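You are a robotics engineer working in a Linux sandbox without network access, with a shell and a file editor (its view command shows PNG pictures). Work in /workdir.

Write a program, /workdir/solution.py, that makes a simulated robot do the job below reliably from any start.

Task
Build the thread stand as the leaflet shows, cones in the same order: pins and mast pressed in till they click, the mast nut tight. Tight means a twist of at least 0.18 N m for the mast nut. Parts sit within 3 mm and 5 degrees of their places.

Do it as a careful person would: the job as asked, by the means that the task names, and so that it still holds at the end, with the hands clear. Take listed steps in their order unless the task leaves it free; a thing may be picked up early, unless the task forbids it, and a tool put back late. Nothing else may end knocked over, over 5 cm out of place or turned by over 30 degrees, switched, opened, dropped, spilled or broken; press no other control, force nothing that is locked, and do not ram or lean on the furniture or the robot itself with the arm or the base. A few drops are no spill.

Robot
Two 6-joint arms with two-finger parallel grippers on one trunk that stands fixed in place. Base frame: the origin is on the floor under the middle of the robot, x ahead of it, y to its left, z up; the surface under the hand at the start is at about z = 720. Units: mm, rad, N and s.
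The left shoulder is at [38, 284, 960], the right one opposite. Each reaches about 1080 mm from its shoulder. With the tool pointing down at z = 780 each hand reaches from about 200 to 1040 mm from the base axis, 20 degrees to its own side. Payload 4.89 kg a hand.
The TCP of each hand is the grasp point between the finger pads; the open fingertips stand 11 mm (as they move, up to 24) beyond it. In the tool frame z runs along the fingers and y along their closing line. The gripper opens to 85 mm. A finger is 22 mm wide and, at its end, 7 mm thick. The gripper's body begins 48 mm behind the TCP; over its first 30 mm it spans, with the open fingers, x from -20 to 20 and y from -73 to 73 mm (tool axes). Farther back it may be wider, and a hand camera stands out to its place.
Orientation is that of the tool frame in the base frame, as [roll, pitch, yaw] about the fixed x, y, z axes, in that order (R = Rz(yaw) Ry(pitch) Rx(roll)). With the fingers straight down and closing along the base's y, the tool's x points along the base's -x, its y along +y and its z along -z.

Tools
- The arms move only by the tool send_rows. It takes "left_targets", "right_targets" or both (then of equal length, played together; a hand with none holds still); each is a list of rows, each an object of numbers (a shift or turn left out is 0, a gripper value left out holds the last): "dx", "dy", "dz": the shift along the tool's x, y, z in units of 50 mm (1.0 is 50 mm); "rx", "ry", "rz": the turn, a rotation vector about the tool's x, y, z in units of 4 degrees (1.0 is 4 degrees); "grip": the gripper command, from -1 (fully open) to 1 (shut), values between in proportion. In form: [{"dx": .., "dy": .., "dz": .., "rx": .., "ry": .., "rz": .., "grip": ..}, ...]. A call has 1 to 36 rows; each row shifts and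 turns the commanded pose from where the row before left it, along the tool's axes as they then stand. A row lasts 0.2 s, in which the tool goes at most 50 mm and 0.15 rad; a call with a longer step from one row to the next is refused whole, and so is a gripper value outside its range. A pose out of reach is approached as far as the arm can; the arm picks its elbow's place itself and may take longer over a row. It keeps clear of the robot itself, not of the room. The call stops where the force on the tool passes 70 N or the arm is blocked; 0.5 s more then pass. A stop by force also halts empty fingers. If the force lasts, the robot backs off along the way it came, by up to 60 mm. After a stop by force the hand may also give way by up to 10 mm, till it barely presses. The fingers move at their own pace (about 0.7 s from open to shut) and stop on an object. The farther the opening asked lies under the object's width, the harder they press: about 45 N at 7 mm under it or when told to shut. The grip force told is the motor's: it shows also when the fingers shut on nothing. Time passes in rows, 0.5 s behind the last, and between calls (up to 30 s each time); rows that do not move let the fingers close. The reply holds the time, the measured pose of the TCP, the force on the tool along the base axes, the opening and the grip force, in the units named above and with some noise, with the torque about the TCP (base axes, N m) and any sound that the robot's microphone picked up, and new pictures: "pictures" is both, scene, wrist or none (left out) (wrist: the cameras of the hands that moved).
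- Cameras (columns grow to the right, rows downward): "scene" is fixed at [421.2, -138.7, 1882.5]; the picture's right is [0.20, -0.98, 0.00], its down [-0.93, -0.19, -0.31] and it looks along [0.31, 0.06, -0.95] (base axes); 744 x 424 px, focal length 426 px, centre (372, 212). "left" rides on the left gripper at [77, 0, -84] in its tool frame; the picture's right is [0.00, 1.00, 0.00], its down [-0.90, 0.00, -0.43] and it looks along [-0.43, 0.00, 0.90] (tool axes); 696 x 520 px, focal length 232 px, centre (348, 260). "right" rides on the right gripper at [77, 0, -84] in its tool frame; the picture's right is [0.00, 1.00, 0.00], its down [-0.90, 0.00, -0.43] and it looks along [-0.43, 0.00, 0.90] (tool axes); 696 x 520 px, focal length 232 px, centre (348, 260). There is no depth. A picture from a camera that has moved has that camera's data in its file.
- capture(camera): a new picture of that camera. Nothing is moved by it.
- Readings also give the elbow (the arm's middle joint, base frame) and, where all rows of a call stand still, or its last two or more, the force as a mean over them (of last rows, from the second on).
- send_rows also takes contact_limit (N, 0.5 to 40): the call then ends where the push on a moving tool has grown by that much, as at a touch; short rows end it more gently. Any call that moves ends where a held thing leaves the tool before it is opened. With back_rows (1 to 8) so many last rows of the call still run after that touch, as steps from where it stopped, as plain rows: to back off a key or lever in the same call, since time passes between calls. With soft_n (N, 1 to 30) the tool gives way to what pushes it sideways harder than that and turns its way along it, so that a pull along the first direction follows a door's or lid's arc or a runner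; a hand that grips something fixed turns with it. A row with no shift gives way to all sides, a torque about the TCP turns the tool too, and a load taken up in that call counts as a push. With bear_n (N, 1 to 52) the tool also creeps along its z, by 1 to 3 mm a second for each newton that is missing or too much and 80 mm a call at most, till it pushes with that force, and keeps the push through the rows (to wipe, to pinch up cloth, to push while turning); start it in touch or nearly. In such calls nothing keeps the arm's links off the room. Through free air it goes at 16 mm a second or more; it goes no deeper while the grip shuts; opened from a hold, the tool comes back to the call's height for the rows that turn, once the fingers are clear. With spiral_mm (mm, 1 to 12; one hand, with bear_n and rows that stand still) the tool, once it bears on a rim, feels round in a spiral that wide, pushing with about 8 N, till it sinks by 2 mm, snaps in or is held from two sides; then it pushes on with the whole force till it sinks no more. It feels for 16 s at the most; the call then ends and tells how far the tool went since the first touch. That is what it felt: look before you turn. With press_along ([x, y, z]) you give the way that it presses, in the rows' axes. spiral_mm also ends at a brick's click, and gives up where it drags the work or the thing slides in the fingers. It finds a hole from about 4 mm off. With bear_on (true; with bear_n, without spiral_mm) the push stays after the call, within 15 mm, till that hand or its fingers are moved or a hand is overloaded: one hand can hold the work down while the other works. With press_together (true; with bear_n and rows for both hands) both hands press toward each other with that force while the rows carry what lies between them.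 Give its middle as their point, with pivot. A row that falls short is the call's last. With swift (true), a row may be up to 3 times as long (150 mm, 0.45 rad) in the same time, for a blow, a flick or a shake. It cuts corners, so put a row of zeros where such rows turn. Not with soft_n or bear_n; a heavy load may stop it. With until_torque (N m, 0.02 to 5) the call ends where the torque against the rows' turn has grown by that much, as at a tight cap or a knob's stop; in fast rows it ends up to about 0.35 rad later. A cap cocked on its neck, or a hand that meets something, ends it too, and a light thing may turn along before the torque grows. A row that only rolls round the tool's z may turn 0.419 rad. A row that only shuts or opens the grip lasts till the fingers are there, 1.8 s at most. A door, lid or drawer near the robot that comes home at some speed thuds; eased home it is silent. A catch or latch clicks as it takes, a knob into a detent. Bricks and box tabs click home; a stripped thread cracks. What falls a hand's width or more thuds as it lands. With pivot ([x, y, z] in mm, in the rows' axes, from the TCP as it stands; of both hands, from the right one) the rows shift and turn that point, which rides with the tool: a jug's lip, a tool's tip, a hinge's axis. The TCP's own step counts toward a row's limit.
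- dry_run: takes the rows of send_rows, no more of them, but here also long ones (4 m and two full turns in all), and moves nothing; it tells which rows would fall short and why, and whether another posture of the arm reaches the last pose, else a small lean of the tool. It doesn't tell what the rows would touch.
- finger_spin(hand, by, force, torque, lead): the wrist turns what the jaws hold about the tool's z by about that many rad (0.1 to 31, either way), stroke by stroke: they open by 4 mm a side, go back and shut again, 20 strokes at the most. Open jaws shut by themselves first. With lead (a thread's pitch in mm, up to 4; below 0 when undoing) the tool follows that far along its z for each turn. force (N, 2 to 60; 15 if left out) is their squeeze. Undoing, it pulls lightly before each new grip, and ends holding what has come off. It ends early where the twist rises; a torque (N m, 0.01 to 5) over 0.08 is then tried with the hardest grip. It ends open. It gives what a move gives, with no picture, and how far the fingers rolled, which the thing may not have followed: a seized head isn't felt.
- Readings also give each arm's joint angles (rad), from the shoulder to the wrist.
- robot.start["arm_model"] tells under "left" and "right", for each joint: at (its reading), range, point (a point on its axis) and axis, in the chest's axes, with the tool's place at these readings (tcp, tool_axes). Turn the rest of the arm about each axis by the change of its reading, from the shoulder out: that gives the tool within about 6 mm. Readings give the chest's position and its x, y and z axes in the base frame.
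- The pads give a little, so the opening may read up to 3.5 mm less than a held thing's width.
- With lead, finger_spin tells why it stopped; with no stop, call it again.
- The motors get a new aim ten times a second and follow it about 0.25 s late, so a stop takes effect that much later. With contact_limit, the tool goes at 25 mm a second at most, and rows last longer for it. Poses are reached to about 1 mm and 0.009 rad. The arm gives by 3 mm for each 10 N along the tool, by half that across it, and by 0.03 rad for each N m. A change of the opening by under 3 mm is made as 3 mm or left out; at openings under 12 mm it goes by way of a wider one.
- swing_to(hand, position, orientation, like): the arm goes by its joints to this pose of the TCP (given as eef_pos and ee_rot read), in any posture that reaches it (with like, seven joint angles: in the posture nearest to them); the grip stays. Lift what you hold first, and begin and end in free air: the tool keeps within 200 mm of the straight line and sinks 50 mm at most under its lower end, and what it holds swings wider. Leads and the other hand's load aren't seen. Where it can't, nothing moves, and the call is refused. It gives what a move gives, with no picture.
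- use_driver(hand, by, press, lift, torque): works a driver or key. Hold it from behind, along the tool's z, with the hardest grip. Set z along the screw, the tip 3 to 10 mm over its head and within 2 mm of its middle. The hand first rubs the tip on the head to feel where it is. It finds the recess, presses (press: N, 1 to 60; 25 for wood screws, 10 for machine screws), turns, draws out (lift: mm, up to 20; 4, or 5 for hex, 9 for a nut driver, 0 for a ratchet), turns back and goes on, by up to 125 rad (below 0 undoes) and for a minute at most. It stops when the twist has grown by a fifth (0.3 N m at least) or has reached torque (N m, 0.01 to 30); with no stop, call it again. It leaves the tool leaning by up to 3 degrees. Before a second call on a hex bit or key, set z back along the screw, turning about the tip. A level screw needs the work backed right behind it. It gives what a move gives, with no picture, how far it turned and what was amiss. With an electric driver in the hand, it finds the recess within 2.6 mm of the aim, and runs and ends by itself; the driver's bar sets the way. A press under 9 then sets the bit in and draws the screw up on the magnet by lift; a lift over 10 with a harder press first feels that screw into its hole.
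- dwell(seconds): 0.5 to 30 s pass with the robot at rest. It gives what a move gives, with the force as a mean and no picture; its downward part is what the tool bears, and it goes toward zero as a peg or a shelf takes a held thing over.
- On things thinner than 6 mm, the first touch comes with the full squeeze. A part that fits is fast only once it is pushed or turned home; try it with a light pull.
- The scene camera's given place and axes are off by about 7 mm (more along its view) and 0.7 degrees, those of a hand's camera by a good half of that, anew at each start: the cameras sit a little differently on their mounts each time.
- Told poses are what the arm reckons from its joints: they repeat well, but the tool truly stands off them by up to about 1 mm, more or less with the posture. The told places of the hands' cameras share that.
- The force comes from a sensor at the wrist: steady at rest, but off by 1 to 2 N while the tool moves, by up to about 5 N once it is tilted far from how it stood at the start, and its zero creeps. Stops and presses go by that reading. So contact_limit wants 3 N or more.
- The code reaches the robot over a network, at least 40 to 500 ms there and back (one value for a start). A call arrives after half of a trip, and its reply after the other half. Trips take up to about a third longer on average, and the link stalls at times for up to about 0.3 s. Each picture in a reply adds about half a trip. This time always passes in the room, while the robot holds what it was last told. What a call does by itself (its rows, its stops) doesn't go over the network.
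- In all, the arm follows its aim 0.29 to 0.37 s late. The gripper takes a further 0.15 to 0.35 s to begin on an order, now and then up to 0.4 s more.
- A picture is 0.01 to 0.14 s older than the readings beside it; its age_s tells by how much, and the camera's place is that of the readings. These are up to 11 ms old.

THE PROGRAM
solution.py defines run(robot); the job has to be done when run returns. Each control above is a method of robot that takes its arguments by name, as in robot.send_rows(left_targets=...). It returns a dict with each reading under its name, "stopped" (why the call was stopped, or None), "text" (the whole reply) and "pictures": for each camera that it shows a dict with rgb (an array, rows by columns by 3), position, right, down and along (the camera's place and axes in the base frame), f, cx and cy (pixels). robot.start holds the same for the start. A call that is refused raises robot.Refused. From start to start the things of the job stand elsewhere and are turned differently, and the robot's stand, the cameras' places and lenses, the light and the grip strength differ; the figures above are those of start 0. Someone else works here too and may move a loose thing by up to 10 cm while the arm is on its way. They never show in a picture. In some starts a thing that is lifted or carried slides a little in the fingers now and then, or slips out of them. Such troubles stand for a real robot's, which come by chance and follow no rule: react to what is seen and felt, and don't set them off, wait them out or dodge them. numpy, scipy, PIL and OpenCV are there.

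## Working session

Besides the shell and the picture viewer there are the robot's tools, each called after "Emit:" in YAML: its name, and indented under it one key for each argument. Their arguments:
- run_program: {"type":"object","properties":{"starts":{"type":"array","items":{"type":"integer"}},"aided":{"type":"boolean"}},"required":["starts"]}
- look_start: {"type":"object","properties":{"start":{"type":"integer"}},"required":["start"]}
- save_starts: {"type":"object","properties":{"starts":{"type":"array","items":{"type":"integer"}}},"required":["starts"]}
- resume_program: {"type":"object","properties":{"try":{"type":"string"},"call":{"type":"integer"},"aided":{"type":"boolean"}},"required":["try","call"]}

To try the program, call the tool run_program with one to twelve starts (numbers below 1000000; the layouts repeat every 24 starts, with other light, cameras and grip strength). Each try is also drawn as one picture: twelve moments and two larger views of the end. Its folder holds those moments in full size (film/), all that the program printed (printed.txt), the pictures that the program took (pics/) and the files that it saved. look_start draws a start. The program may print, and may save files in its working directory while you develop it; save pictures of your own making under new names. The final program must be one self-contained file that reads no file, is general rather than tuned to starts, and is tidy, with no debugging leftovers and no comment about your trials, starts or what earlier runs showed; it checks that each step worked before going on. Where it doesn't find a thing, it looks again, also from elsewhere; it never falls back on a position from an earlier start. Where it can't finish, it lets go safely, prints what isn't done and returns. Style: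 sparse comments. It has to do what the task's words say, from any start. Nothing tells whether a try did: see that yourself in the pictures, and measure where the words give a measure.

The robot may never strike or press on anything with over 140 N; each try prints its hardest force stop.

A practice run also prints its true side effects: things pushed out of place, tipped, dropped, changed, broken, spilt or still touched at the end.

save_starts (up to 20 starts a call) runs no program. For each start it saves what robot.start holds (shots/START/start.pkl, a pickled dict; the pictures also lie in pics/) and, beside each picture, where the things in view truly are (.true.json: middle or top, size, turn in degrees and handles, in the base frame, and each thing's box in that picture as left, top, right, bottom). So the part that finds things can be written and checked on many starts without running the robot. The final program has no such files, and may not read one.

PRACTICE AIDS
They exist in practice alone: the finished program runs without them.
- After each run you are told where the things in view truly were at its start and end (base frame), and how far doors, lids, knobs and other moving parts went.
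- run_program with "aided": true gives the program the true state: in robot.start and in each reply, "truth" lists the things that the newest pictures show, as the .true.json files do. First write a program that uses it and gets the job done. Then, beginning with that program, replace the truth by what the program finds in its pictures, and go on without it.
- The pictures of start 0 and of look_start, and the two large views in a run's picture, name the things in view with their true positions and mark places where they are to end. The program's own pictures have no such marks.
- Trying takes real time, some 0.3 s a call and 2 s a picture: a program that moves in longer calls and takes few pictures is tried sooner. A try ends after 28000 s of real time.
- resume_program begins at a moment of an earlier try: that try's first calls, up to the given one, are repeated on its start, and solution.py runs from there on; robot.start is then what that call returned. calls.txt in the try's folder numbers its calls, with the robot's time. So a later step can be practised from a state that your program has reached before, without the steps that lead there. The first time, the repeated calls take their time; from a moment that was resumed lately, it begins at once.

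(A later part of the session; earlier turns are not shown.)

```bash
cd /workdir && cat src/e_plan.py
```

```text
# ---------------------------------------------------------------- planning

@dataclass
class Handling:
    width: float  # between the pads
    floor: float  # lowest fingertip over the part's underside
    seat: float  # the part's underside over the table, once it is mounted
    entry: float  # how far it slides on or in
    leans: tuple = (0, 10, 20, 30, 40, 50, 58, 66)  # of the hand, in degrees
    turn: float = 0.0  # the hand's yaw against the part's
    give: float = 4.0  # how far it and the pads yield in the grip

    @property
    def tilts(self):
        return np.radians(sorted({s * lean for lean in self.leans for s in (1, -1)}))

    @property
    def opening(self):
        return self.width + (12 if self.width > 50 else 20)


HANDLING = {
    BASE: Handling(26, 27, 0, 0, (0,), np.pi / 2),
    PIN: Handling(10, 48, 6, 12),
    PAD: Handling(56, -3, 18, 78, (0, 10, 20, 30), give=13),
    HOLDER: Handling(24, 25.5, 25, 71),
    CONE: Handling(29.5, 101.5, 25, 71),
    MAST: Handling(18, 150, 18.5, 26, (45, 55)),
    GUIDE: Handling(22, -6, 233.5, 21, (0, 10, 20, 30, 40), np.pi / 2),
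    NUT: Handling(27.6, 3, 243.5, 11, (0, 10, 20, 30, 40, 50)),
}


def grasp_poses(part, yaws, tilts, table):
    """Poses by tilt and yaw in which the upright part's axis runs across the pads."""
    q = np.zeros((len(tilts), len(yaws), 5))
    q[..., 3], q[..., 4] = yaws, np.array(tilts)[:, None]
    axes, tilt = tool_axes(q), q[..., 4:]
    floor = max(HANDLING[part.kind].floor, table + 1 - part.p[2])
    tip = part.p + UP * (floor + 11 * abs(np.sin(tilt))) - 8.8 * np.clip(tilt / 0.8, -1, 1) * axes[..., 0] * [1, 1, 0]
    q[..., :3] = tip - fingertip(HANDLING[part.kind].width) * axes[..., 2]
    return q


def backed_off(q, distance):
    """Away from a grasp, such that the camera keeps a clear view of the part."""
    back = np.where(q[..., 4:] > 0, UP, -tool_axes(q)[..., 2])
    return q + distance * np.concatenate([back, 0 * back[..., :2]], -1)


class Bench:
    """What is known to stand on the table."""

    def __init__(self):
        self.z, self.wall, self.things = 720.0, np.inf, []

    def all(self, kind):
        return [thing for thing in self.things if thing.kind is kind]

    def one(self, kind):
        return next(iter(self.all(kind)), None)

    def put(self, thing, found):
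        """Notes where the thing was found; what it carries goes along."""
        for rider in self.things:
            if rider.on is thing:
                self.put(rider, rider.seen_from(thing.p, thing.R).carried(found.p, found.R))
        thing.p, thing.R = found.p, found.R

    def spheres(self, arm, q, width, load=None):
        links, local = arm.links(q), hand_spheres(width)
        if load is not None:
            points = bulk(load)
            local = np.r_[local, np.c_[points, np.zeros(len(points))]]
        hand = q[..., None, :3] + np.einsum("...ij,kj->...ki", links["axes"], local[:, :3])
        fore = [links["bend"] + (links["elbow"] - links["bend"]) * s for s in np.linspace(0, 0.6, 5)]
        limb = np.stack([(links["wrist"] + links["bend"]) / 2, links["bend"] - 30 * links["link"],
                         *[point + links["outward"] * 60 for point in fore[:1]],
                         *[point + links["outward"] * 127 for point in fore]], -2)
        return np.concatenate([hand, limb], -2), np.r_[local[:, 3], np.full(limb.shape[-2], 52)]

    def clearance(self, arm, q, width, load=None, ignore=()):
        centres, radii = self.spheres(arm, q, width, load)
        gaps = np.minimum(np.where(radii > 15, centres[..., 2] - self.z, np.inf), self.wall - centres[..., 0])
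        for thing in self.things:
            if thing not in ignore:
                near = (centres[..., 2] < thing.p[2] + thing.kind.height + 100) & (
                    norm(centres[..., :2] - thing.p[:2], axis=-1) < (130 if thing.kind.round else 360))
                gaps[near] = np.minimum(gaps[near], thing.distance(centres[near]))
        return (gaps - radii).min(-1)

    def rate(self, arm, q, width, rise, back, ignore):
        """The cost of working at poses q, with a rise straight up and a way back from them."""
        up = np.r_[UP, 0, 0]
        path = np.stack([q, q + up * rise / 2, q + up * rise, backed_off(q, back / 2), backed_off(q, back)])
        links = arm.links(path)
        ok = links["ok"].all(0) & (abs(links["roll"]).max(0) < MAX_ROLL - 0.08)
        gap = np.full(ok.shape, -1.0)
        gap[ok] = self.clearance(arm, path[:, ok], width, ignore=ignore).min(0)
        cost = (np.maximum(24 - gap, 0) / 10) ** 2 + (np.maximum(links["stretch"].max(0) - 780, 0) / 20) ** 2
        cost += 2 * abs(q[..., 4]) + 0.1 * abs(links["roll"][0])
        return np.where(gap > 2, cost, np.inf)

    def ways(self, arm, part, placing=False):
        """For each tilt, the best pose that holds the part where it stands, and its cost."""
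        handling = HANDLING[part.kind]
        yaws = (arm.bearing(part.p) + np.radians(np.arange(-180, 181, 12)) if part.kind.round else
                wrap(part.yaw + handling.turn, np.pi) + np.pi * np.arange(-1, 2))
        q = grasp_poses(part, yaws, handling.tilts, self.z)
        mounted = part.on is self.one(BASE)
        rise, back = (handling.entry + 10, 30) if mounted else (45 if part.kind in (PIN, MAST) else 20, 70)
        ignore = [t for t in self.things if norm(t.p[:2] - part.p[:2]) < 6 or t is part.on and part.kind is PAD]
        cost = self.rate(arm, q, handling.opening, rise, 30 if placing else back, ignore)
        if mounted and part.kind is NUT:
            cost[handling.tilts != 0] = np.inf
        best = np.arange(len(q)), cost.argmin(1)
        return q[best], cost[best]

    def climb(self, arm, q, level):
        """Up from q till hand and load are that high over the table, drawing in where the arm is too short."""
        centres, radii = self.spheres(arm, q, arm.width, arm.held)
        rise = max(self.z + level - (centres[:, 2] - radii).min(), 0)
        poses, inward = [q], -heading(arm.bearing(q))
        for _ in range(int(np.ceil(rise / 30))):
            q = moved(q, UP * rise / np.ceil(rise / 30))
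            for _ in range(40):
                if arm.links(q)["stretch"] < MAX_STRETCH - 4:
                    break
                q = moved(q, 4 * inward)
            poses.append(q)
        return poses

    def route(self, arm, goal, width):
        """Corners of a free way to the goal, and the index of the one from which it goes down."""
        best = (np.inf, None, None)
        for level, pull in itertools.product((150, 200, 290), (0, 80, 200)):
            out, down = self.climb(arm, arm.aim, level), self.climb(arm, goal, level)[::-1]
            across = [moved(q, -pull * heading(arm.bearing(q))) for q in (out[-1], down[0]) if pull]
            corners = out + across + down
            poses = np.concatenate([between(a, b, 25) for a, b in zip(corners, corners[1:])])
            gaps = self.clearance(arm, poses, width, arm.held)
            cost = (np.maximum(35 - gaps, 0) ** 2).sum() + 1e4 * (gaps < 0).sum() + 8 * len(poses)
            if arm.links(poses)["ok"][3:].all() and cost < best[0]:
                best = (cost, out[1:] + across + down[:1], down[1:])
        if best[1] is None:
            raise Trouble(f"the {arm.side} arm has no free way to where it is needed")
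        return best[1:]
```

```bash
cd /workdir && cat src/f_job.py
```

```text
# ---------------------------------------------------------------- the job

class Changed(Exception):
    """Things are not where the plan took them to be."""


class Lost(Trouble):
    """The part left the fingers."""


STATIONS = ((640, 430), (860, 400), (790, 90), (620, 90))
MORE_STATIONS = ((860, 560), (850, 230), (500, 230))
CHECK_POSES = ((0, 0, 930), (0, 0.45, 900), (1.5, 0.1, 900), (2.6, 0, 940), (-1.5, 0.1, 900), (-0.3, -0.25, 900))
NUT_TORQUE = 0.3


def in_jaws(arm):
    """Free to slide and swing between the pads."""
    pivot, ahead = arm.p + arm.R[:, 2] * 12, heading(arm.q[3])

    def free(thing, x):
        swing = Rotation.from_rotvec(arm.R[:, 1] * x[2] / 100).as_matrix()
        return thing.carried(pivot - swing @ pivot + x[0] * ahead + x[1] * UP, swing)

    return free


class Job:
    def __init__(self, robot):
        self.robot, self.bench = robot, Bench()
        self.arms = [Arm(robot, side) for side in ("left", "right")]
        self.views = []
        self.todo = [(kind, y) for kind in (PIN, PAD, HOLDER, CONE) for y in PLACES] + [(MAST, 0), (GUIDE, 0), (NUT, 0)]

    @property
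    def base(self):
        return self.bench.one(BASE)

    def seat(self, kind, y):
        colour = CONE_ORDER[PLACES.index(y)] if kind is CONE else ""
        return Thing(kind, self.base.at(0, y, HANDLING[kind].seat), self.base.R, colour, self.base)

    def loose(self, kind):
        return [thing for thing in self.bench.all(kind) if thing.on is not self.base]

    # ---- moving

    def move(self, arm, *corners, **options):
        stopped = arm.follow(*corners, **options)
        if stopped and "as much as was asked" not in stopped: note("stop", stopped, arm.p, arm.force)  #DEV
        if arm.held and (arm.width < arm.hold[0] - 3 or arm.squeeze < 0.3 * arm.hold[1]):
            part, arm.held = arm.held, None
            raise Lost(f"the {part} slipped out of the fingers")
        if stopped and "contact_limit" not in options:
            raise Trouble(f"the {arm.side} arm was stopped: {stopped}")
        return stopped

    def park(self, arm):
        home = np.array([480, arm.sign * 600, self.bench.z + 370, 0, 0])
        if norm(arm.p - home[:3]) > 20:
            self.move(arm, *itertools.chain(*self.bench.route(arm, home, arm.width)))

    def travel(self, arm, goal, width=None):
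        """Goes to a place high over the goal; returns the corners of the way down."""
        for other in self.arms:
            if other is not arm:
                self.park(other)
        across, down = self.bench.route(arm, goal, max(width or 0, arm.width))
        self.move(arm, *across)
        arm.aim[:3] = arm.p
        if width and abs(width - arm.width) > 3:
            arm.jaws(width)
        return down or [goal]

    def go(self, arm, goal, width=None):
        self.move(arm, *self.travel(arm, goal, width))

    def look(self, arm):
        return View(arm.picture(), arm)

    # ---- finding

    def sweep(self, arm, stations):
        views = []
        for x, y in stations:
            self.go(arm, np.array([x, arm.sign * y, self.bench.z + 340, 0, 0]), 85)
            views.append(self.look(arm))
        return views

    def check_camera(self, arm):
        """Surveys the arm's side and calibrates its camera on the guide; returns the table's level."""
        views = self.sweep(arm, STATIONS)
        table = Plan((700, 0), (250, 400), 10).level(self.bench.z)
        arm.table_colour = np.median([np.median(v.sample(v.rgb, table)[v.shows(table)], 0) for v in views], 0)
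        guide = find_guide(views, Plan(), self.bench.z + 18)
        if guide is None:
            guide = find_guide(self.sweep(arm, MORE_STATIONS), Plan(), self.bench.z + 18)
        if guide is None:
            raise Trouble("the guide was not found")
        bearing = arm.bearing(guide.p)
        spot = arm.shoulder + heading(bearing) * min(norm((guide.p - arm.shoulder)[:2]), 740)
        close = []
        for yaw, tilt, z in CHECK_POSES:
            self.move(arm, np.r_[spot[:2], z, bearing + yaw, tilt])
            close.append(self.look(arm))
        self.move(arm, np.r_[spot[:2], self.bench.z + 340, bearing, 0])
        arm.camera_fix, eyelets = calibrate(close, guide)
        arm.calibrated = True
        for view in views:
            view.refresh()
        self.views += views
        return eyelets - 28

    def start(self):
        self.bench.z = np.mean([self.persist(self.check_camera, arm) for arm in self.arms])
        self.take_stock()

    def survey(self):
        self.views = [view for arm in self.arms for view in self.sweep(arm, STATIONS)]
        self.take_stock()

    def take_stock(self):
        if self.update():
            self.views += [view for arm in self.arms for view in self.sweep(arm, MORE_STATIONS)]
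            self.update()
        if self.base is None:
            raise Trouble("the base was not found")

    def update(self):
        """Renews what is known from the survey's views; returns how many needed parts are missing."""
        bench, views, z = self.bench, self.views, self.bench.z
        coarse, fine = Plan(cell=4.0), Plan()
        for kind in (BASE, RACK):
            found, known = find_slab(kind, views, coarse, z), bench.one(kind)
            if found and known:
                bench.put(known, found)
            elif found:
                bench.things.append(found)
                if kind is RACK:
                    bench.things += [Thing(PIN, found.at(0, y, RACK_FLOOR), on=found) for y in RACK_PINS]
                    bench.things.append(Thing(MAST, found.at(0, RACK_MAST, RACK_FLOOR), found.R, on=found))
        if self.base is None:
            return len(self.todo)
        leaflet = bench.one(LEAFLET) or find_leaflet(views, coarse, z, self.base)
        if leaflet and not bench.one(LEAFLET):
            bench.things.append(leaflet)
        needed = [kind for kind, _ in self.todo]
        for kind in {PAD, HOLDER, CONE, NUT} & set(needed):
            bench.things = [t for t in bench.things if t not in self.loose(kind)]
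            for _, part in find_upright(kind, views, fine, z + 18 * (kind is PAD)):
                taken = any(norm(t.p[:2] - part.p[:2]) < 25 or part.colour and t.colour == part.colour
                            for t in bench.all(kind))
                printed = leaflet and leaflet.distance(part.p) < 10
                if not (taken or printed) and len(self.loose(kind)) < needed.count(kind):
                    bench.things.append(part)
        if GUIDE in needed:
            bench.things = [t for t in bench.things if t.kind not in (GUIDE, CRADLE)]
            guide = find_guide(views, fine, z + 18)
            if guide:
                guide = fit(nearest(views, guide.p), guide, (3, 2, 1.5))[0]
                bench.things += [guide, Thing(CRADLE, guide.p - 18 * UP, guide.R)]
        if leaflet:
            bench.wall = max([leaflet.p[0] + 150] + [t.p[0] + 45 for t in bench.things])
        note("stock", [(str(t), t.p[:2].round()) for t in bench.things])  #DEV
        return len(needed) - sum(len(self.loose(kind)) for kind in set(needed))

    def locate(self, thing, view):
        """Refits a thing that should be in view, and looks for it close by if it is not there."""
        arm = view.arm
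        blockers = [t for t in self.bench.things if t.on is thing] + ([arm.load()] if arm.held else [])
        found, match = fit([view], thing, blockers=blockers)
        note("locate", thing, found.p - thing.p, wrap(found.yaw - thing.yaw) * 100, match)  #DEV
        if match < 0.5:
            found = self.search(thing, view)
        if found is None:
            raise Trouble(f"the {thing} is not where it was")
        shift = norm(found.p - thing.p) + 100 * abs(wrap(found.yaw - thing.yaw))
        self.bench.put(thing, found)
        if shift > 10:
            raise Changed

    def search(self, thing, view):
        kind, z = thing.kind, thing.p[2]
        if kind in (BASE, RACK):
            return find_slab(kind, [view], Plan(thing.p[:2], (340, 340), 4.0), z)
        if kind is GUIDE:
            return find_guide([view], Plan(thing.p[:2], (280, 280)), z)
        others = [t for t in self.bench.all(kind) if t is not thing]
        for _, found in find_upright(kind, [view], Plan(thing.p[:2], (170, 170)), z):
            if found.colour == thing.colour and all(norm(found.p[:2] - t.p[:2]) > 25 for t in others):
                return found

    # ---- taking and setting down

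    def grasp_pose(self, part, like):
        yaw = like[3]
        if not part.kind.round:
            yaw += wrap(part.yaw + HANDLING[part.kind].turn - yaw, np.pi)
        return grasp_poses(part, [yaw], [like[4]], self.bench.z)[0, 0]

    def grasp(self, arm, part, q):
        handling = HANDLING[part.kind]
        target = part.on if part.kind in (PIN, MAST) else part
        down = self.travel(arm, backed_off(q, 70), handling.opening)
        self.locate(target, self.look(arm))
        self.move(arm, *down)
        self.locate(target, self.look(arm))
        q = self.grasp_pose(part, q)
        self.move(arm, backed_off(q, 55))
        if self.move(arm, q, contact_limit=6) and norm(arm.p - q[:3]) > 3:
            self.move(arm, backed_off(q, 70))
            raise Trouble(f"the hand met something on its way to the {part}")
        arm.jaws(max(handling.width - 13, 0))
        arm.hold = arm.width, arm.squeeze
        note("grasp", part, arm.side, q, arm.p - q[:3], arm.width, arm.squeeze, arm.force)  #DEV
        if arm.squeeze < 2 or not -handling.give < arm.width - handling.width < 2:
            arm.jaws(handling.opening)
            self.move(arm, backed_off(q, 70))
            raise Trouble(f"the fingers did not close on the {part}")

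    def pick(self, arm, part, q):
        self.grasp(arm, part, q)
        self.look(arm)  #DEV
        upright = spin(arm.q[3] - HANDLING[part.kind].turn)
        arm.held = Thing(part.kind, arm.R.T @ (part.p - arm.p) * [1, 0, 1], tool_axes(arm.q).T @ upright, part.colour)
        self.bench.things.remove(part)
        self.move(arm, moved(arm.aim, UP * (45 if part.kind in (PIN, MAST) else 20)))

    def check_load(self, arm, view):
        load = arm.load()
        flat, flat_match = fit([view], load, (4, 2.5, 1.5), in_jaws(arm), (3, 0.01, 0.01))  #DEV
        found, match = fit([view], load, (8, 5, 3, 1.5), in_jaws(arm), (3, 3, 5))
        A = spin(arm.q[3])  #DEV
        note("load", load, (flat.p - load.p) @ A, flat_match, (found.p - load.p) @ A, ((found.R - load.R)[:, 2] @ A)[0] * 100, match, arm.width)  #DEV

    def holding(self, arm, seat, yaw, height):
        """The pose that holds the load upright at this height over its seat."""
        up = arm.held.R[:, 2]
        if not seat.kind.round:
            yaw += wrap(seat.yaw + HANDLING[seat.kind].turn - yaw, np.pi)
        q = np.array([0, 0, 0, yaw, np.arctan2(-up[0], -up[2])])
        return moved(q, seat.p + height * UP - tool_axes(q) @ arm.held.p)

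    def lower(self, arm, seat, **options):
        """Lowers the load till it touches; returns its height over the seat."""
        arm.idle_force = arm.force
        self.move(arm, moved(arm.aim, UP * (seat.p[2] - arm.load().p[2] - 2)), contact_limit=5, **options)
        note("lower", arm.load().p - seat.p, arm.force, arm.reply["text"].count("snap"))  #DEV
        return arm.load().p[2] - seat.p[2]

    def feel_in(self, arm, seat):
        arm.send([{"dz": 0.0}] * 3, bear_n=9, spiral_mm=5, press_along=(-arm.R[2]).tolist())
        note("spiral", arm.load().p - seat.p, arm.force, arm.reply["stopped"], arm.reply["text"].split("chest axes")[-1][55:].replace("\n", " "))  #DEV
        arm.sync()
        clicked = "snap" in arm.reply["text"]
        self.relax(arm)
        return arm.load().p[2] - seat.p[2], clicked

    def relax(self, arm):
        """Takes the push off the work."""
        for _ in range(3):
            push = arm.force[2] - arm.idle_force[2]
            if push < 3:
                break
            self.move(arm, moved(arm.aim, UP * push / 2.2))
        arm.sync()

    def release(self, arm):
        handling = HANDLING[arm.held.kind]
        self.relax(arm)
        arm.held = None
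        arm.jaws(handling.width + 12)
        self.move(arm, backed_off(arm.aim, 30))

    def push(self, arm, limit, depth):
        """Pushes down till a click is heard or the force has grown to the limit."""
        self.move(arm, moved(arm.aim, -UP * depth), step=2, contact_limit=limit)
        note("push", arm.p, arm.force, "snap" in arm.reply["text"])  #DEV
        return "snap" in arm.reply["text"]

    def press(self, part):
        """Presses a pin or the mast home with shut fingertips."""
        top = part.at(0, 0, part.kind.height)
        options = []
        for arm in self.arms:
            yaws = arm.bearing(top) + np.radians(np.arange(-180, 181, 12))
            q = np.array([np.r_[top + UP * fingertip(0), yaw, 0] for yaw in yaws])
            cost = self.bench.rate(arm, q, 0, 20, 20, [part])
            options.append((cost.min(), arm, q[cost.argmin()]))
        cost, arm, q = min(options, key=lambda o: o[0])
        if cost == np.inf:
            raise Trouble(f"no hand reaches the top of the {part}")
        self.go(arm, moved(q, 20 * UP))
        arm.jaws(0)
        arm.settle(top)
        self.move(arm, moved(arm.aim, -24 * UP), contact_limit=5)
        clicked = self.push(arm, 40, 36)
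        self.move(arm, moved(q, 20 * UP))
        arm.jaws(30)
        if not clicked:
            raise Trouble(f"the {part} did not click")

    def tighten(self, arm, seat):
        arm.held = None
        for _ in range(8):
            reply = arm.read(self.robot.finger_spin(hand=arm.side, by=12, force=20, torque=NUT_TORQUE, lead=1.0))
            arm.sync()
            note("spin", arm.p, arm.q[3], reply["stopped"], reply["text"][-300:])  #DEV
            if reply["stopped"]:
                break
        self.move(arm, moved(arm.aim, 25 * UP))

    def mount(self, arm, slot, yaw):
        kind = slot[0]
        entry = HANDLING[kind].entry
        down = self.travel(arm, self.holding(arm, self.seat(*slot), yaw, entry + 12))
        if len(down) > 1:
            self.locate(self.base, self.look(arm))
        self.move(arm, *down)
        view = self.look(arm)
        self.locate(self.base, view)
        self.check_load(arm, view)
        seat = self.seat(*slot)
        self.move(arm, self.holding(arm, seat, yaw, entry + 5))
        arm.settle(seat.p, arm.held.p)
        height, clicked = self.lower(arm, seat), "snap" in arm.reply["text"]
        enough = {PAD: 25, PIN: 8, MAST: 18, NUT: 14}.get(kind, 4)
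        if height > enough:
            height, clicked = self.feel_in(arm, seat)
        if height > enough:
            height = self.lower(arm, seat)
        if height > enough:
            raise Trouble(f"the {seat} stuck {height:.0f} mm over its place")
        clicked = clicked or kind in (PIN, MAST) and self.push(arm, 20, 14 + height)
        self.bench.things.append(seat)
        self.todo.remove(slot)
        if kind is NUT:
            self.tighten(arm, seat)
        else:
            self.release(arm)
        if kind in (PIN, MAST) and not clicked:
            self.press(seat)
        else:
            view = self.look(arm)  #DEV
            found, match = fit([view], seat, (4, 2.5, 1.5))  #DEV
            note("verify", seat, found.p - seat.p, match)  #DEV

    # ---- deciding

    def best_transfer(self, parts, seats):
        """The cheapest way to take one of the parts to a seat of its colour."""
        best = (np.inf,) + (None,) * 5
        for arm in self.arms:
            picks = [(part, *self.bench.ways(arm, part)) for part in parts]
            places = [(seat, *self.bench.ways(arm, seat, True)) for seat in seats]
            for (part, take, a), (seat, give, b) in itertools.product(picks, places):
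                k = (a + b).argmin()
                if part.colour == seat.colour and a[k] + b[k] < best[0]:
                    best = (a[k] + b[k], arm, part, take[k], seat, give[k])
        return best

    def free_spots(self, part):
        plan = Plan((self.base.p[0] - 40, 0), (220, 360), 10.0)
        level = plan.level(self.bench.z)
        plain = cv2.erode(plan.blend(self.views, bareness, self.bench.z), np.ones((9, 9), np.uint8)) > 0.6
        room = np.min([t.distance(level + 5 * UP) for t in self.bench.things if t is not part], 0)
        score = plain * np.minimum(room, 130) - 0.05 * norm(plan.xy - (600, 0), axis=-1)
        return [Thing(part.kind, np.r_[xy, self.bench.z], colour=part.colour) for xy, _ in plan.peaks(score, 40, 80)]

    def set_aside(self, part, seat):
        """Moves a part to a free spot from which it can be taken to its seat."""
        options = []
        for spot in self.free_spots(part):
            there, onward = self.best_transfer([part], [spot]), self.best_transfer([spot], [seat])
            options.append((there[0] + onward[0], *there[1:]))
        cost, arm, _, take, spot, give = min(options, key=lambda o: o[0], default=(np.inf,) * 6)
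        note("aside", part, spot.p, cost)  #DEV
        if cost == np.inf:
            raise Trouble(f"the {part} is out of reach")
        self.pick(arm, part, take)
        self.go(arm, self.holding(arm, spot, give[3], 12))
        self.lower(arm, spot)
        self.bench.things.append(spot)
        self.release(arm)

    def draw_base_near(self):
        """Slides the base a little if no hand could stand upright over the mast."""
        base, bench = self.base, self.bench
        others = [t for t in bench.things if t is not base and t.on is not base]
        rim = bulk(base)

        def stretch(shift):
            top = base.p + shift + UP * 292
            return min(arm.links(np.r_[top, arm.bearing(top), 0])["stretch"] for arm in self.arms)

        if stretch(0) < MAX_STRETCH - 2:
            return
        shifts = [np.array([x, y, 0]) for x in range(-120, 1, 4) for y in range(-120, 121, 4)]
        fine = (s for s in sorted(shifts, key=norm)
                if stretch(s) < MAX_STRETCH - 8 and min(t.distance(rim + s).min() for t in others) > 6)
        shift = next(fine, None)
        cost, arm, q = min(((c[0], arm, q[0]) for arm in self.arms for q, c in [bench.ways(arm, base)]),
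                           key=lambda o: o[0])
        note("drag", shift, cost)  #DEV
        if shift is None or cost == np.inf:
            raise Trouble("the base is too far away to do up the nut")
        self.grasp(arm, base, q)
        self.move(arm, moved(arm.aim, shift * (1 + 2 / norm(shift))), step=6)
        self.move(arm, arm.q)
        arm.jaws(44)
        self.move(arm, backed_off(arm.aim, 70))
        bench.put(base, Thing(BASE, base.p + shift, base.R))
        self.locate(base, self.look(arm))

    def ready_nut(self):
        """Moves the nut now if it could not be taken straight to the finished stand."""
        seats = [self.seat(*slot) for slot in self.todo]
        self.bench.things += seats
        try:
            for nut in self.loose(NUT):
                if self.best_transfer([nut], seats[-1:])[0] > 8:
                    self.set_aside(nut, seats[-1])
        finally:
            self.bench.things = [t for t in self.bench.things if t not in seats]

    def next_part(self):
        kind = self.todo[0][0]
        slots = [slot for slot in self.todo if slot[0] is kind]
        seats, parts = [self.seat(*slot) for slot in slots], self.loose(kind)
        if not parts:
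            raise Trouble(f"no {kind.name} was found")
        cost, arm, part, take, seat, give = self.best_transfer(parts, seats)
        note("====", part, cost, arm and arm.side, seat and slots[seats.index(seat)][1])  #DEV
        if cost == np.inf:
            return self.set_aside(parts[0], next(s for s in seats if s.colour == parts[0].colour))
        self.pick(arm, part, take)
        self.persist(self.mount, arm, slots[seats.index(seat)], give[3])

    def persist(self, step, *arguments):
        for _ in range(5):
            try:
                return step(*arguments)
            except Changed:
                note("changed")  #DEV
        raise Trouble("things keep moving")

    def build(self):
        self.start()
        self.persist(self.draw_base_near)
        self.persist(self.ready_nut)
        while self.todo:
            self.persist(self.next_part)
        for arm in self.arms:
            self.park(arm)


def run(robot):
    robot = dev.Rec(robot)  #DEV
    global REC; REC = robot  #DEV
    job = Job(robot)
    try:
        job.build()
    except Trouble as trouble:
        print(f"Not finished: {trouble}. Still to mount: {', '.join(kind.name for kind, _ in job.todo)}.")
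        robot.capture(camera="scene")  #DEV
        for arm in job.arms: job.look(arm)  #DEV
```

```bash
cd /workdir && cat runs/016_start24/notes.txt | cut -c1-220 | head -150; ls runs; nproc
```

```text
52 stock [('base', array([797., -79.])), ('rack', array([ 929., -344.])), ('pin', array([ 926., -250.])), ('pin', array([ 928., -295.])), ('pin', array([ 929., -339.])), ('pin', array([ 930., -384.])), ('mast', array([ 9
52 ==== pin 0.12 right -135
55 locate rack [-0.4 -0.7  0. ] -0.42 0.99
57 locate rack [-0.2 -0.5  0. ] 0.10 0.98
60 grasp pin right [ 928.5 -340.7  798.2   -1.2    0. ] [ 0.4 -0.2 -0.3] 9.90 50.40 [-0.1  0.3  0.4]
64 locate base [0.2 0.5 0. ] -0.24 0.87
66 locate base [ 0.1 -0.6  0. ] 0.22 0.89
66 load pin [-0.6  0.  -0. ] 0.97 [ 0.   0.  -0.3] -0.43 0.97 9.90
70 lower [-0.7 -0.2  2.9] [-0.3  0.  -4.7] 0
71 push [ 798.3 -214.3  797.8] [-0.3  0.3  1.2] True
74 verify pin [1.4 0.5 0. ] 0.81
74 ==== pin 1.05 right 135
77 locate rack [0.5 0.6 0. ] 0.44 0.71
79 locate rack [-0.1  0.1  0. ] 0.00 0.78
82 grasp pin right [ 927.3 -295.   798.2   -0.9    0. ] [ 0.2  0.2 -0. ] 9.90 50.30 [-0.3 -0.5  0.1]
86 locate base [-0.4 -0.5  0. ] -0.06 0.85
88 locate base [-0.4  0.3  0. ] -0.14 0.71
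88 load pin [-0.5 -0.  -0. ] 0.82 [ 1.1  0.  -1.8] 0.81 0.89 9.90
94 lower [ 0.4 -0.   4.7] [-0.5  0.  -2.6] 0
95 push [796.9  55.1 798.1] [0.8 0.5 0.7] True
98 verify pin [0.9 0.1 0. ] 0.75
98 ==== pin 1.15 right 55
101 locate rack [0.2 0.  0. ] -0.70 0.63
103 locate rack [-0.  -0.3  0. ] 0.38 0.62
106 grasp pin right [ 926.3 -250.4  798.2   -0.     0. ] [-0.5  0.3  0.5] 9.90 50.90 [-0.3  0.7  0. ]
110 locate base [0.2 0.9 0. ] 0.13 0.84
112 locate base [ 0.4 -0.8  0. ] -0.29 0.73
112 load pin [-0.3 -0.  -0. ] 0.76 [ 3.2 -0.  -7.5] 6.74 0.93 9.90
118 lower [-0.2  0.3  6.2] [ 0.   1.9 -3.3] 0
119 push [796.9 -25.  798.7] [-1.3  0.5  0.1] True
122 verify pin [ 0.7 -0.   0. ] 0.78
122 ==== pin 2.26 right -55
125 locate rack [0.2 0.7 0. ] -0.13 0.83
127 locate rack [-0.4  1.1  0. ] 0.14 0.64
130 grasp pin right [ 927.6 -379.5  800.5   -1.     0.3] [ 0.7 -1.3 -0.2] 9.90 51.20 [-0.6 -0.3 -0.5]
134 locate base [-0.3  0.2  0. ] 0.38 0.88
136 locate base [ 0.2 -0.   0. ] -0.04 0.88
136 load pin [-0.8 -0.  -0. ] 0.67 [ 5.7  0.  -5.2] 3.29 0.96 9.90
139 lower [-0.6 -0.4  4. ] [ 0.8 -0.6 -4.1] 0
140 push [ 794.2 -137.1  800.5] [ 0.3 -0.1  0.1] True
143 verify pin [1.1 0.8 0. ] 0.88
143 ==== pad 0.06 right 135
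146 locate pad [-1.1 -0.2  0. ] 0.00 0.83
148 locate pad [-0.1 -0.4  0. ] 0.00 0.93
151 grasp pad right [ 700.1 -450.   754.8   -0.5    0. ] [ 1.3 -0.4  1.9] 45.20 6.50 [ 0.1 -0.2  2.2]
155 locate base [-0.2  0.4  0. ] -0.29 0.85
157 locate base [ 0.1 -1.3  0. ] 0.22 0.86
157 load pad [-0.  0. -0.] 0.41 [ 10.8  -0.  -12.9] -9.83 0.63 45.20
163 lower [ 0.3  0.2 11.3] [0.3 0.3 0.4] 0
166 verify pad [0.8 0.3 0. ] 0.92
166 ==== pad 0.06 right 55
168 locate pad [-0.8 -0.5  0. ] 0.00 0.89
170 locate pad [-0.3  0.   0. ] 0.00 0.87
173 grasp pad right [ 676.4 -363.   754.8   -0.1    0. ] [ 0.1 -1.3  1.1] 44.80 8.10 [-0.2  0.3  2.5]
177 locate base [0.2 1.6 0. ] -0.02 0.86
179 locate base [ 0.  -1.3  0. ] -0.18 0.98
179 load pad [-0.5 -0.  -0. ] 0.38 [  9.1  -0.  -10.9] -8.07 0.68 44.80
182 lower [ 1.1  0.2 71.4] [ 0.   0.4 -0.4] 0
183 spiral [ 0.7  1.9 12. ] [0.5 0.6 1.4] stopped in row 3 (right hand): it sank and bears again, or is held from two sides; the commanded pose is now the measured one 1.0]] stopped in row 3 (right hand): it sank and bea
186 verify pad [ 0.  -0.3  0. ] 0.89
186 ==== pad 0.08 right -55
188 locate pad [-0.4 -1.3  0. ] 0.00 0.75
190 locate pad [-0.3  0.3  0. ] 0.00 0.88
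193 grasp pad right [ 783.2 -427.5  754.8   -0.4    0. ] [-0.  -0.   0.7] 44.80 7.70 [-0.4 -0.1  2. ]
197 locate base [-0.1  1.1  0. ] 0.07 0.97
199 locate base [ 0.2 -0.2  0. ] -0.01 0.96
199 load pad [-0.2  0.  -0. ] 0.35 [ 8.  -0.  -9.6] -5.95 0.63 44.80
201 lower [ 0.5  0.2 74. ] [-0.2  1.   0.2] 0
202 spiral [ 0.2  0.2 12.5] [0.2 0.1 1.5] stopped in row 3 (right hand): it sank and bears again, or is held from two sides; the commanded pose is now the measured one 1.0]] stopped in row 3 (right hand): it sank and bea
205 verify pad [ 0.3 -0.1  0. ] 0.89
205 ==== pad 0.08 right -135
207 locate pad [-1.2 -0.7  0. ] 0.00 0.82
209 locate pad [ 0.2 -0.1  0. ] 0.00 0.87
212 grasp pad right [ 759.5 -340.7  754.8   -0.1    0. ] [-0.1  0.2  1.1] 45.20 6.80 [0.6 0.5 2.6]
216 locate base [0.2 0.  0. ] 0.09 1.00
218 locate base [ 0.3 -0.5  0. ] 0.05 0.98
218 load pad [-0.2 -0.  -0. ] 0.43 [  9.7   0.  -11.3] -9.57 0.56 45.20
221 lower [ 0.3 -0.5 73.4] [ 0.2  1.  -0.3] 0
222 spiral [ 0.1 -0.2 12. ] [-0.7 -0.5  1.6] stopped in row 3 (right hand): it sank and bears again, or is held from two sides; the commanded pose is now the measured one 1.0]] stopped in row 3 (right hand): it sank and 
225 verify pad [-0.1 -0.3  0. ] 0.86
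225 ==== holder 0.02 left 135
229 locate holder [-0.9 -0.   0. ] 0.00 0.97
231 locate holder [-0.4 -0.2  0. ] 0.00 0.89
234 grasp holder left [654.7 273.9 769.4  -0.    0. ] [-0.7  1.4  0.1] 23.20 50.70 [-0.4 -0.7  0.8]
238 locate base [ 0.8 -1.3  0. ] 0.23 0.92
240 locate base [-0.1  0.1  0. ] 0.01 0.91
240 load holder [ 0.4 -0.  -0. ] 0.55 [ 1.3 -0.  -2.7] 3.17 0.64 23.20
242 lower [-1.1  0.2 -0.3] [ 0.2 -0.2  0.7] 0
245 verify holder [-1.3 -0.3  0. ] 0.48
245 ==== holder 0.03 right -135
249 locate holder [-0.8 -0.3  0. ] 0.00 0.91
251 locate holder [-0.2 -0.2  0. ] 0.00 0.95
254 grasp holder right [ 604.1 -104.5  769.4    0.3    0. ] [ 0.6 -0.4  0.5] 23.60 50.60 [0.4 0.6 0.9]
258 locate base [-1.3  1.   0. ] -0.06 0.93
260 locate base [-0.1  0.3  0. ] -0.08 0.93
260 load holder [-0.5 -0.  -0. ] 0.85 [ 0.6 -0.  -1.3] -0.46 0.92 23.60
266 lower [0.4 0.3 0. ] [ 0.4 -0.3  0.5] 0
269 verify holder [0.1 0.3 0. ] 0.60
269 ==== holder 0.83 right 55
272 locate holder [-1.  -0.5  0. ] 0.00 1.00
274 locate holder [-0.6 -0.3  0. ] 0.00 0.93
277 grasp holder right [ 900.2 -103.6  770.9   -0.1    0.2] [ 0.3 -0.2 -0.1] 23.90 50.60 [ 0.1 -0.2  0.2]
281 locate base [-0.1 -0.1  0. ] -0.25 0.82
283 locate base [0.2 0.7 0. ] -0.03 0.82
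283 load holder [-0. -0. -0.] 0.58 [ 1.6  0.  -1.2] -2.30 0.89 23.90
285 lower [-0.1 -1.  -0. ] [-0.7 -0.2  3.4] 0
288 verify holder [ 0.1 -0.6  0. ] 0.68
288 ==== holder 6.16 right -55
291 locate holder [-2.2 -0.8  0. ] 0.00 0.89
293 locate holder [-0.  -0.1  0. ] 0.00 0.85
296 grasp holder right [1025.9   -5.   770.8    0.4    0.7] [0.1 0.3 0.1] 23.60 50.70 [ 0.  -1.5  0.9]
300 locate base [ 0.  -1.3  0. ] 0.33 0.83
302 locate base [-0.2  0.5  0. ] 0.29 0.87
302 load holder [ 0.1 -0.  -0. ] 0.86 [-0.2 -0.  -0.1] 1.84 0.88 23.60
308 lower [ 0.   0.3 -0.5] [-0.5 -1.   1.2] 0
311 verify holder [0.3 0.2 0. ] 0.70
311 ==== brown cone 0.01 left 135
315 locate brown cone [-0.5 -0.5  0. ] 0.00 0.95
317 locate brown cone [0.1 0.2 0. ] 0.00 0.94
320 grasp brown cone left [821.9 182.5 845.   -0.1   0. ] [ 0.3 -1.1 -0. ] 29.30 50.90 [-0.4  0.5  0.4]
324 locate base [ 2.  -1.8  0. ] -0.26 0.91
326 locate base [-0.3  0.8  0. ] -0.01 0.91
326 load brown cone [ 0.9  0.  -0. ] 0.66 [-1.4 -0.  -0.5] 2.51 0.68 29.30
328 lower [-0.   0.5 -0.4] [-0.4  0.3  2.8] 0
331 verify brown cone [0.  0.4 0. ] 0.92
331 ==== blue cone 0.13 left 55
334 locate blue cone [-0.5 -0.4  0. ] 0.00 0.99
336 locate blue cone [ 0.  -0.4  0. ] 0.00 0.94
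339 grasp blue cone left [769.4 434.6 845.    0.2   0. ] [0.5 0.5 0.4] 28.50 51.30 [0.2 0.3 1. ]
343 locate base [ 0.7 -0.1  0. ] 0.14 0.93
345 locate base [-1.  -0.3  0. ] -0.08 0.86
345 load blue cone [1.1 0.  0. ] 0.66 [ 0.6 -0.  -0.8] 1.08 0.68 28.50
349 lower [ 0.2 -0.5 -0.4] [-0.2  0.2  0.5] 0
352 verify blue cone [ 0.6 -0.7  0. ] 0.89
352 ==== yellow cone 2.11 left -55
355 locate yellow cone [-0.5 -0.5  0. ] 0.00 0.94
357 locate yellow cone [-0.6 -0.3  0. ] 0.00 0.93
360 grasp yellow cone left [1034.9  326.2  847.4    0.1    0.5] [ 0.1  0.7 -0.8] 28.90 51.20 [-0.4 -1.8  0.7]
364 locate base [-0.5  0.4  0. ] 0.19 0.82
366 locate base [0.1 0.1 0. ] -0.11 0.86
366 load yellow cone [ 0.9 -0.  -0. ] 0.66 [ 1.4  0.  -0.8] 0.80 0.66 28.90
369 lower [ 0.  -0.3 -0.2] [ 0.8 -0.7  1.6] 0
372 verify yellow cone [ 0.8 -1.1  0. ] 0.85
372 ==== white cone 2.11 left -135
375 locate white cone [-0.6 -0.9  0. ] 0.00 0.95
377 locate white cone [-0.2 -0.1  0. ] 0.00 0.91
380 grasp white cone left [1005.9  172.8  847.4   -0.     0.5] [-0.3  0.3 -0.1] 28.90 50.90 [-0.5 -1.2  1.2]
384 locate base [-1.8 -0.7  0. ] 1.59 0.84
386 locate base [1.8 0.8 0. ] -1.77 0.95
386 load white cone [ 0.2 -0.  -0. ] 0.69 [ 1.1  0.  -0.8] 0.14 0.81 28.90
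002_start1
004_start0
005_start0
006_start0
007_start0
008_start0
009_start0
010_start0
011_start24
012_start25
012_start26
012_start27
012_start28
012_start29
012_start30
012_start31
012_start32
012_start33
012_start34
012_start35
012_start36
013_start37
013_start38
013_start39
013_start40
013_start41
013_start42
013_start43
013_start44
013_start45
013_start46
013_start47
014_start24
015_start24
015_start47
016_start24
016_start26
2
```

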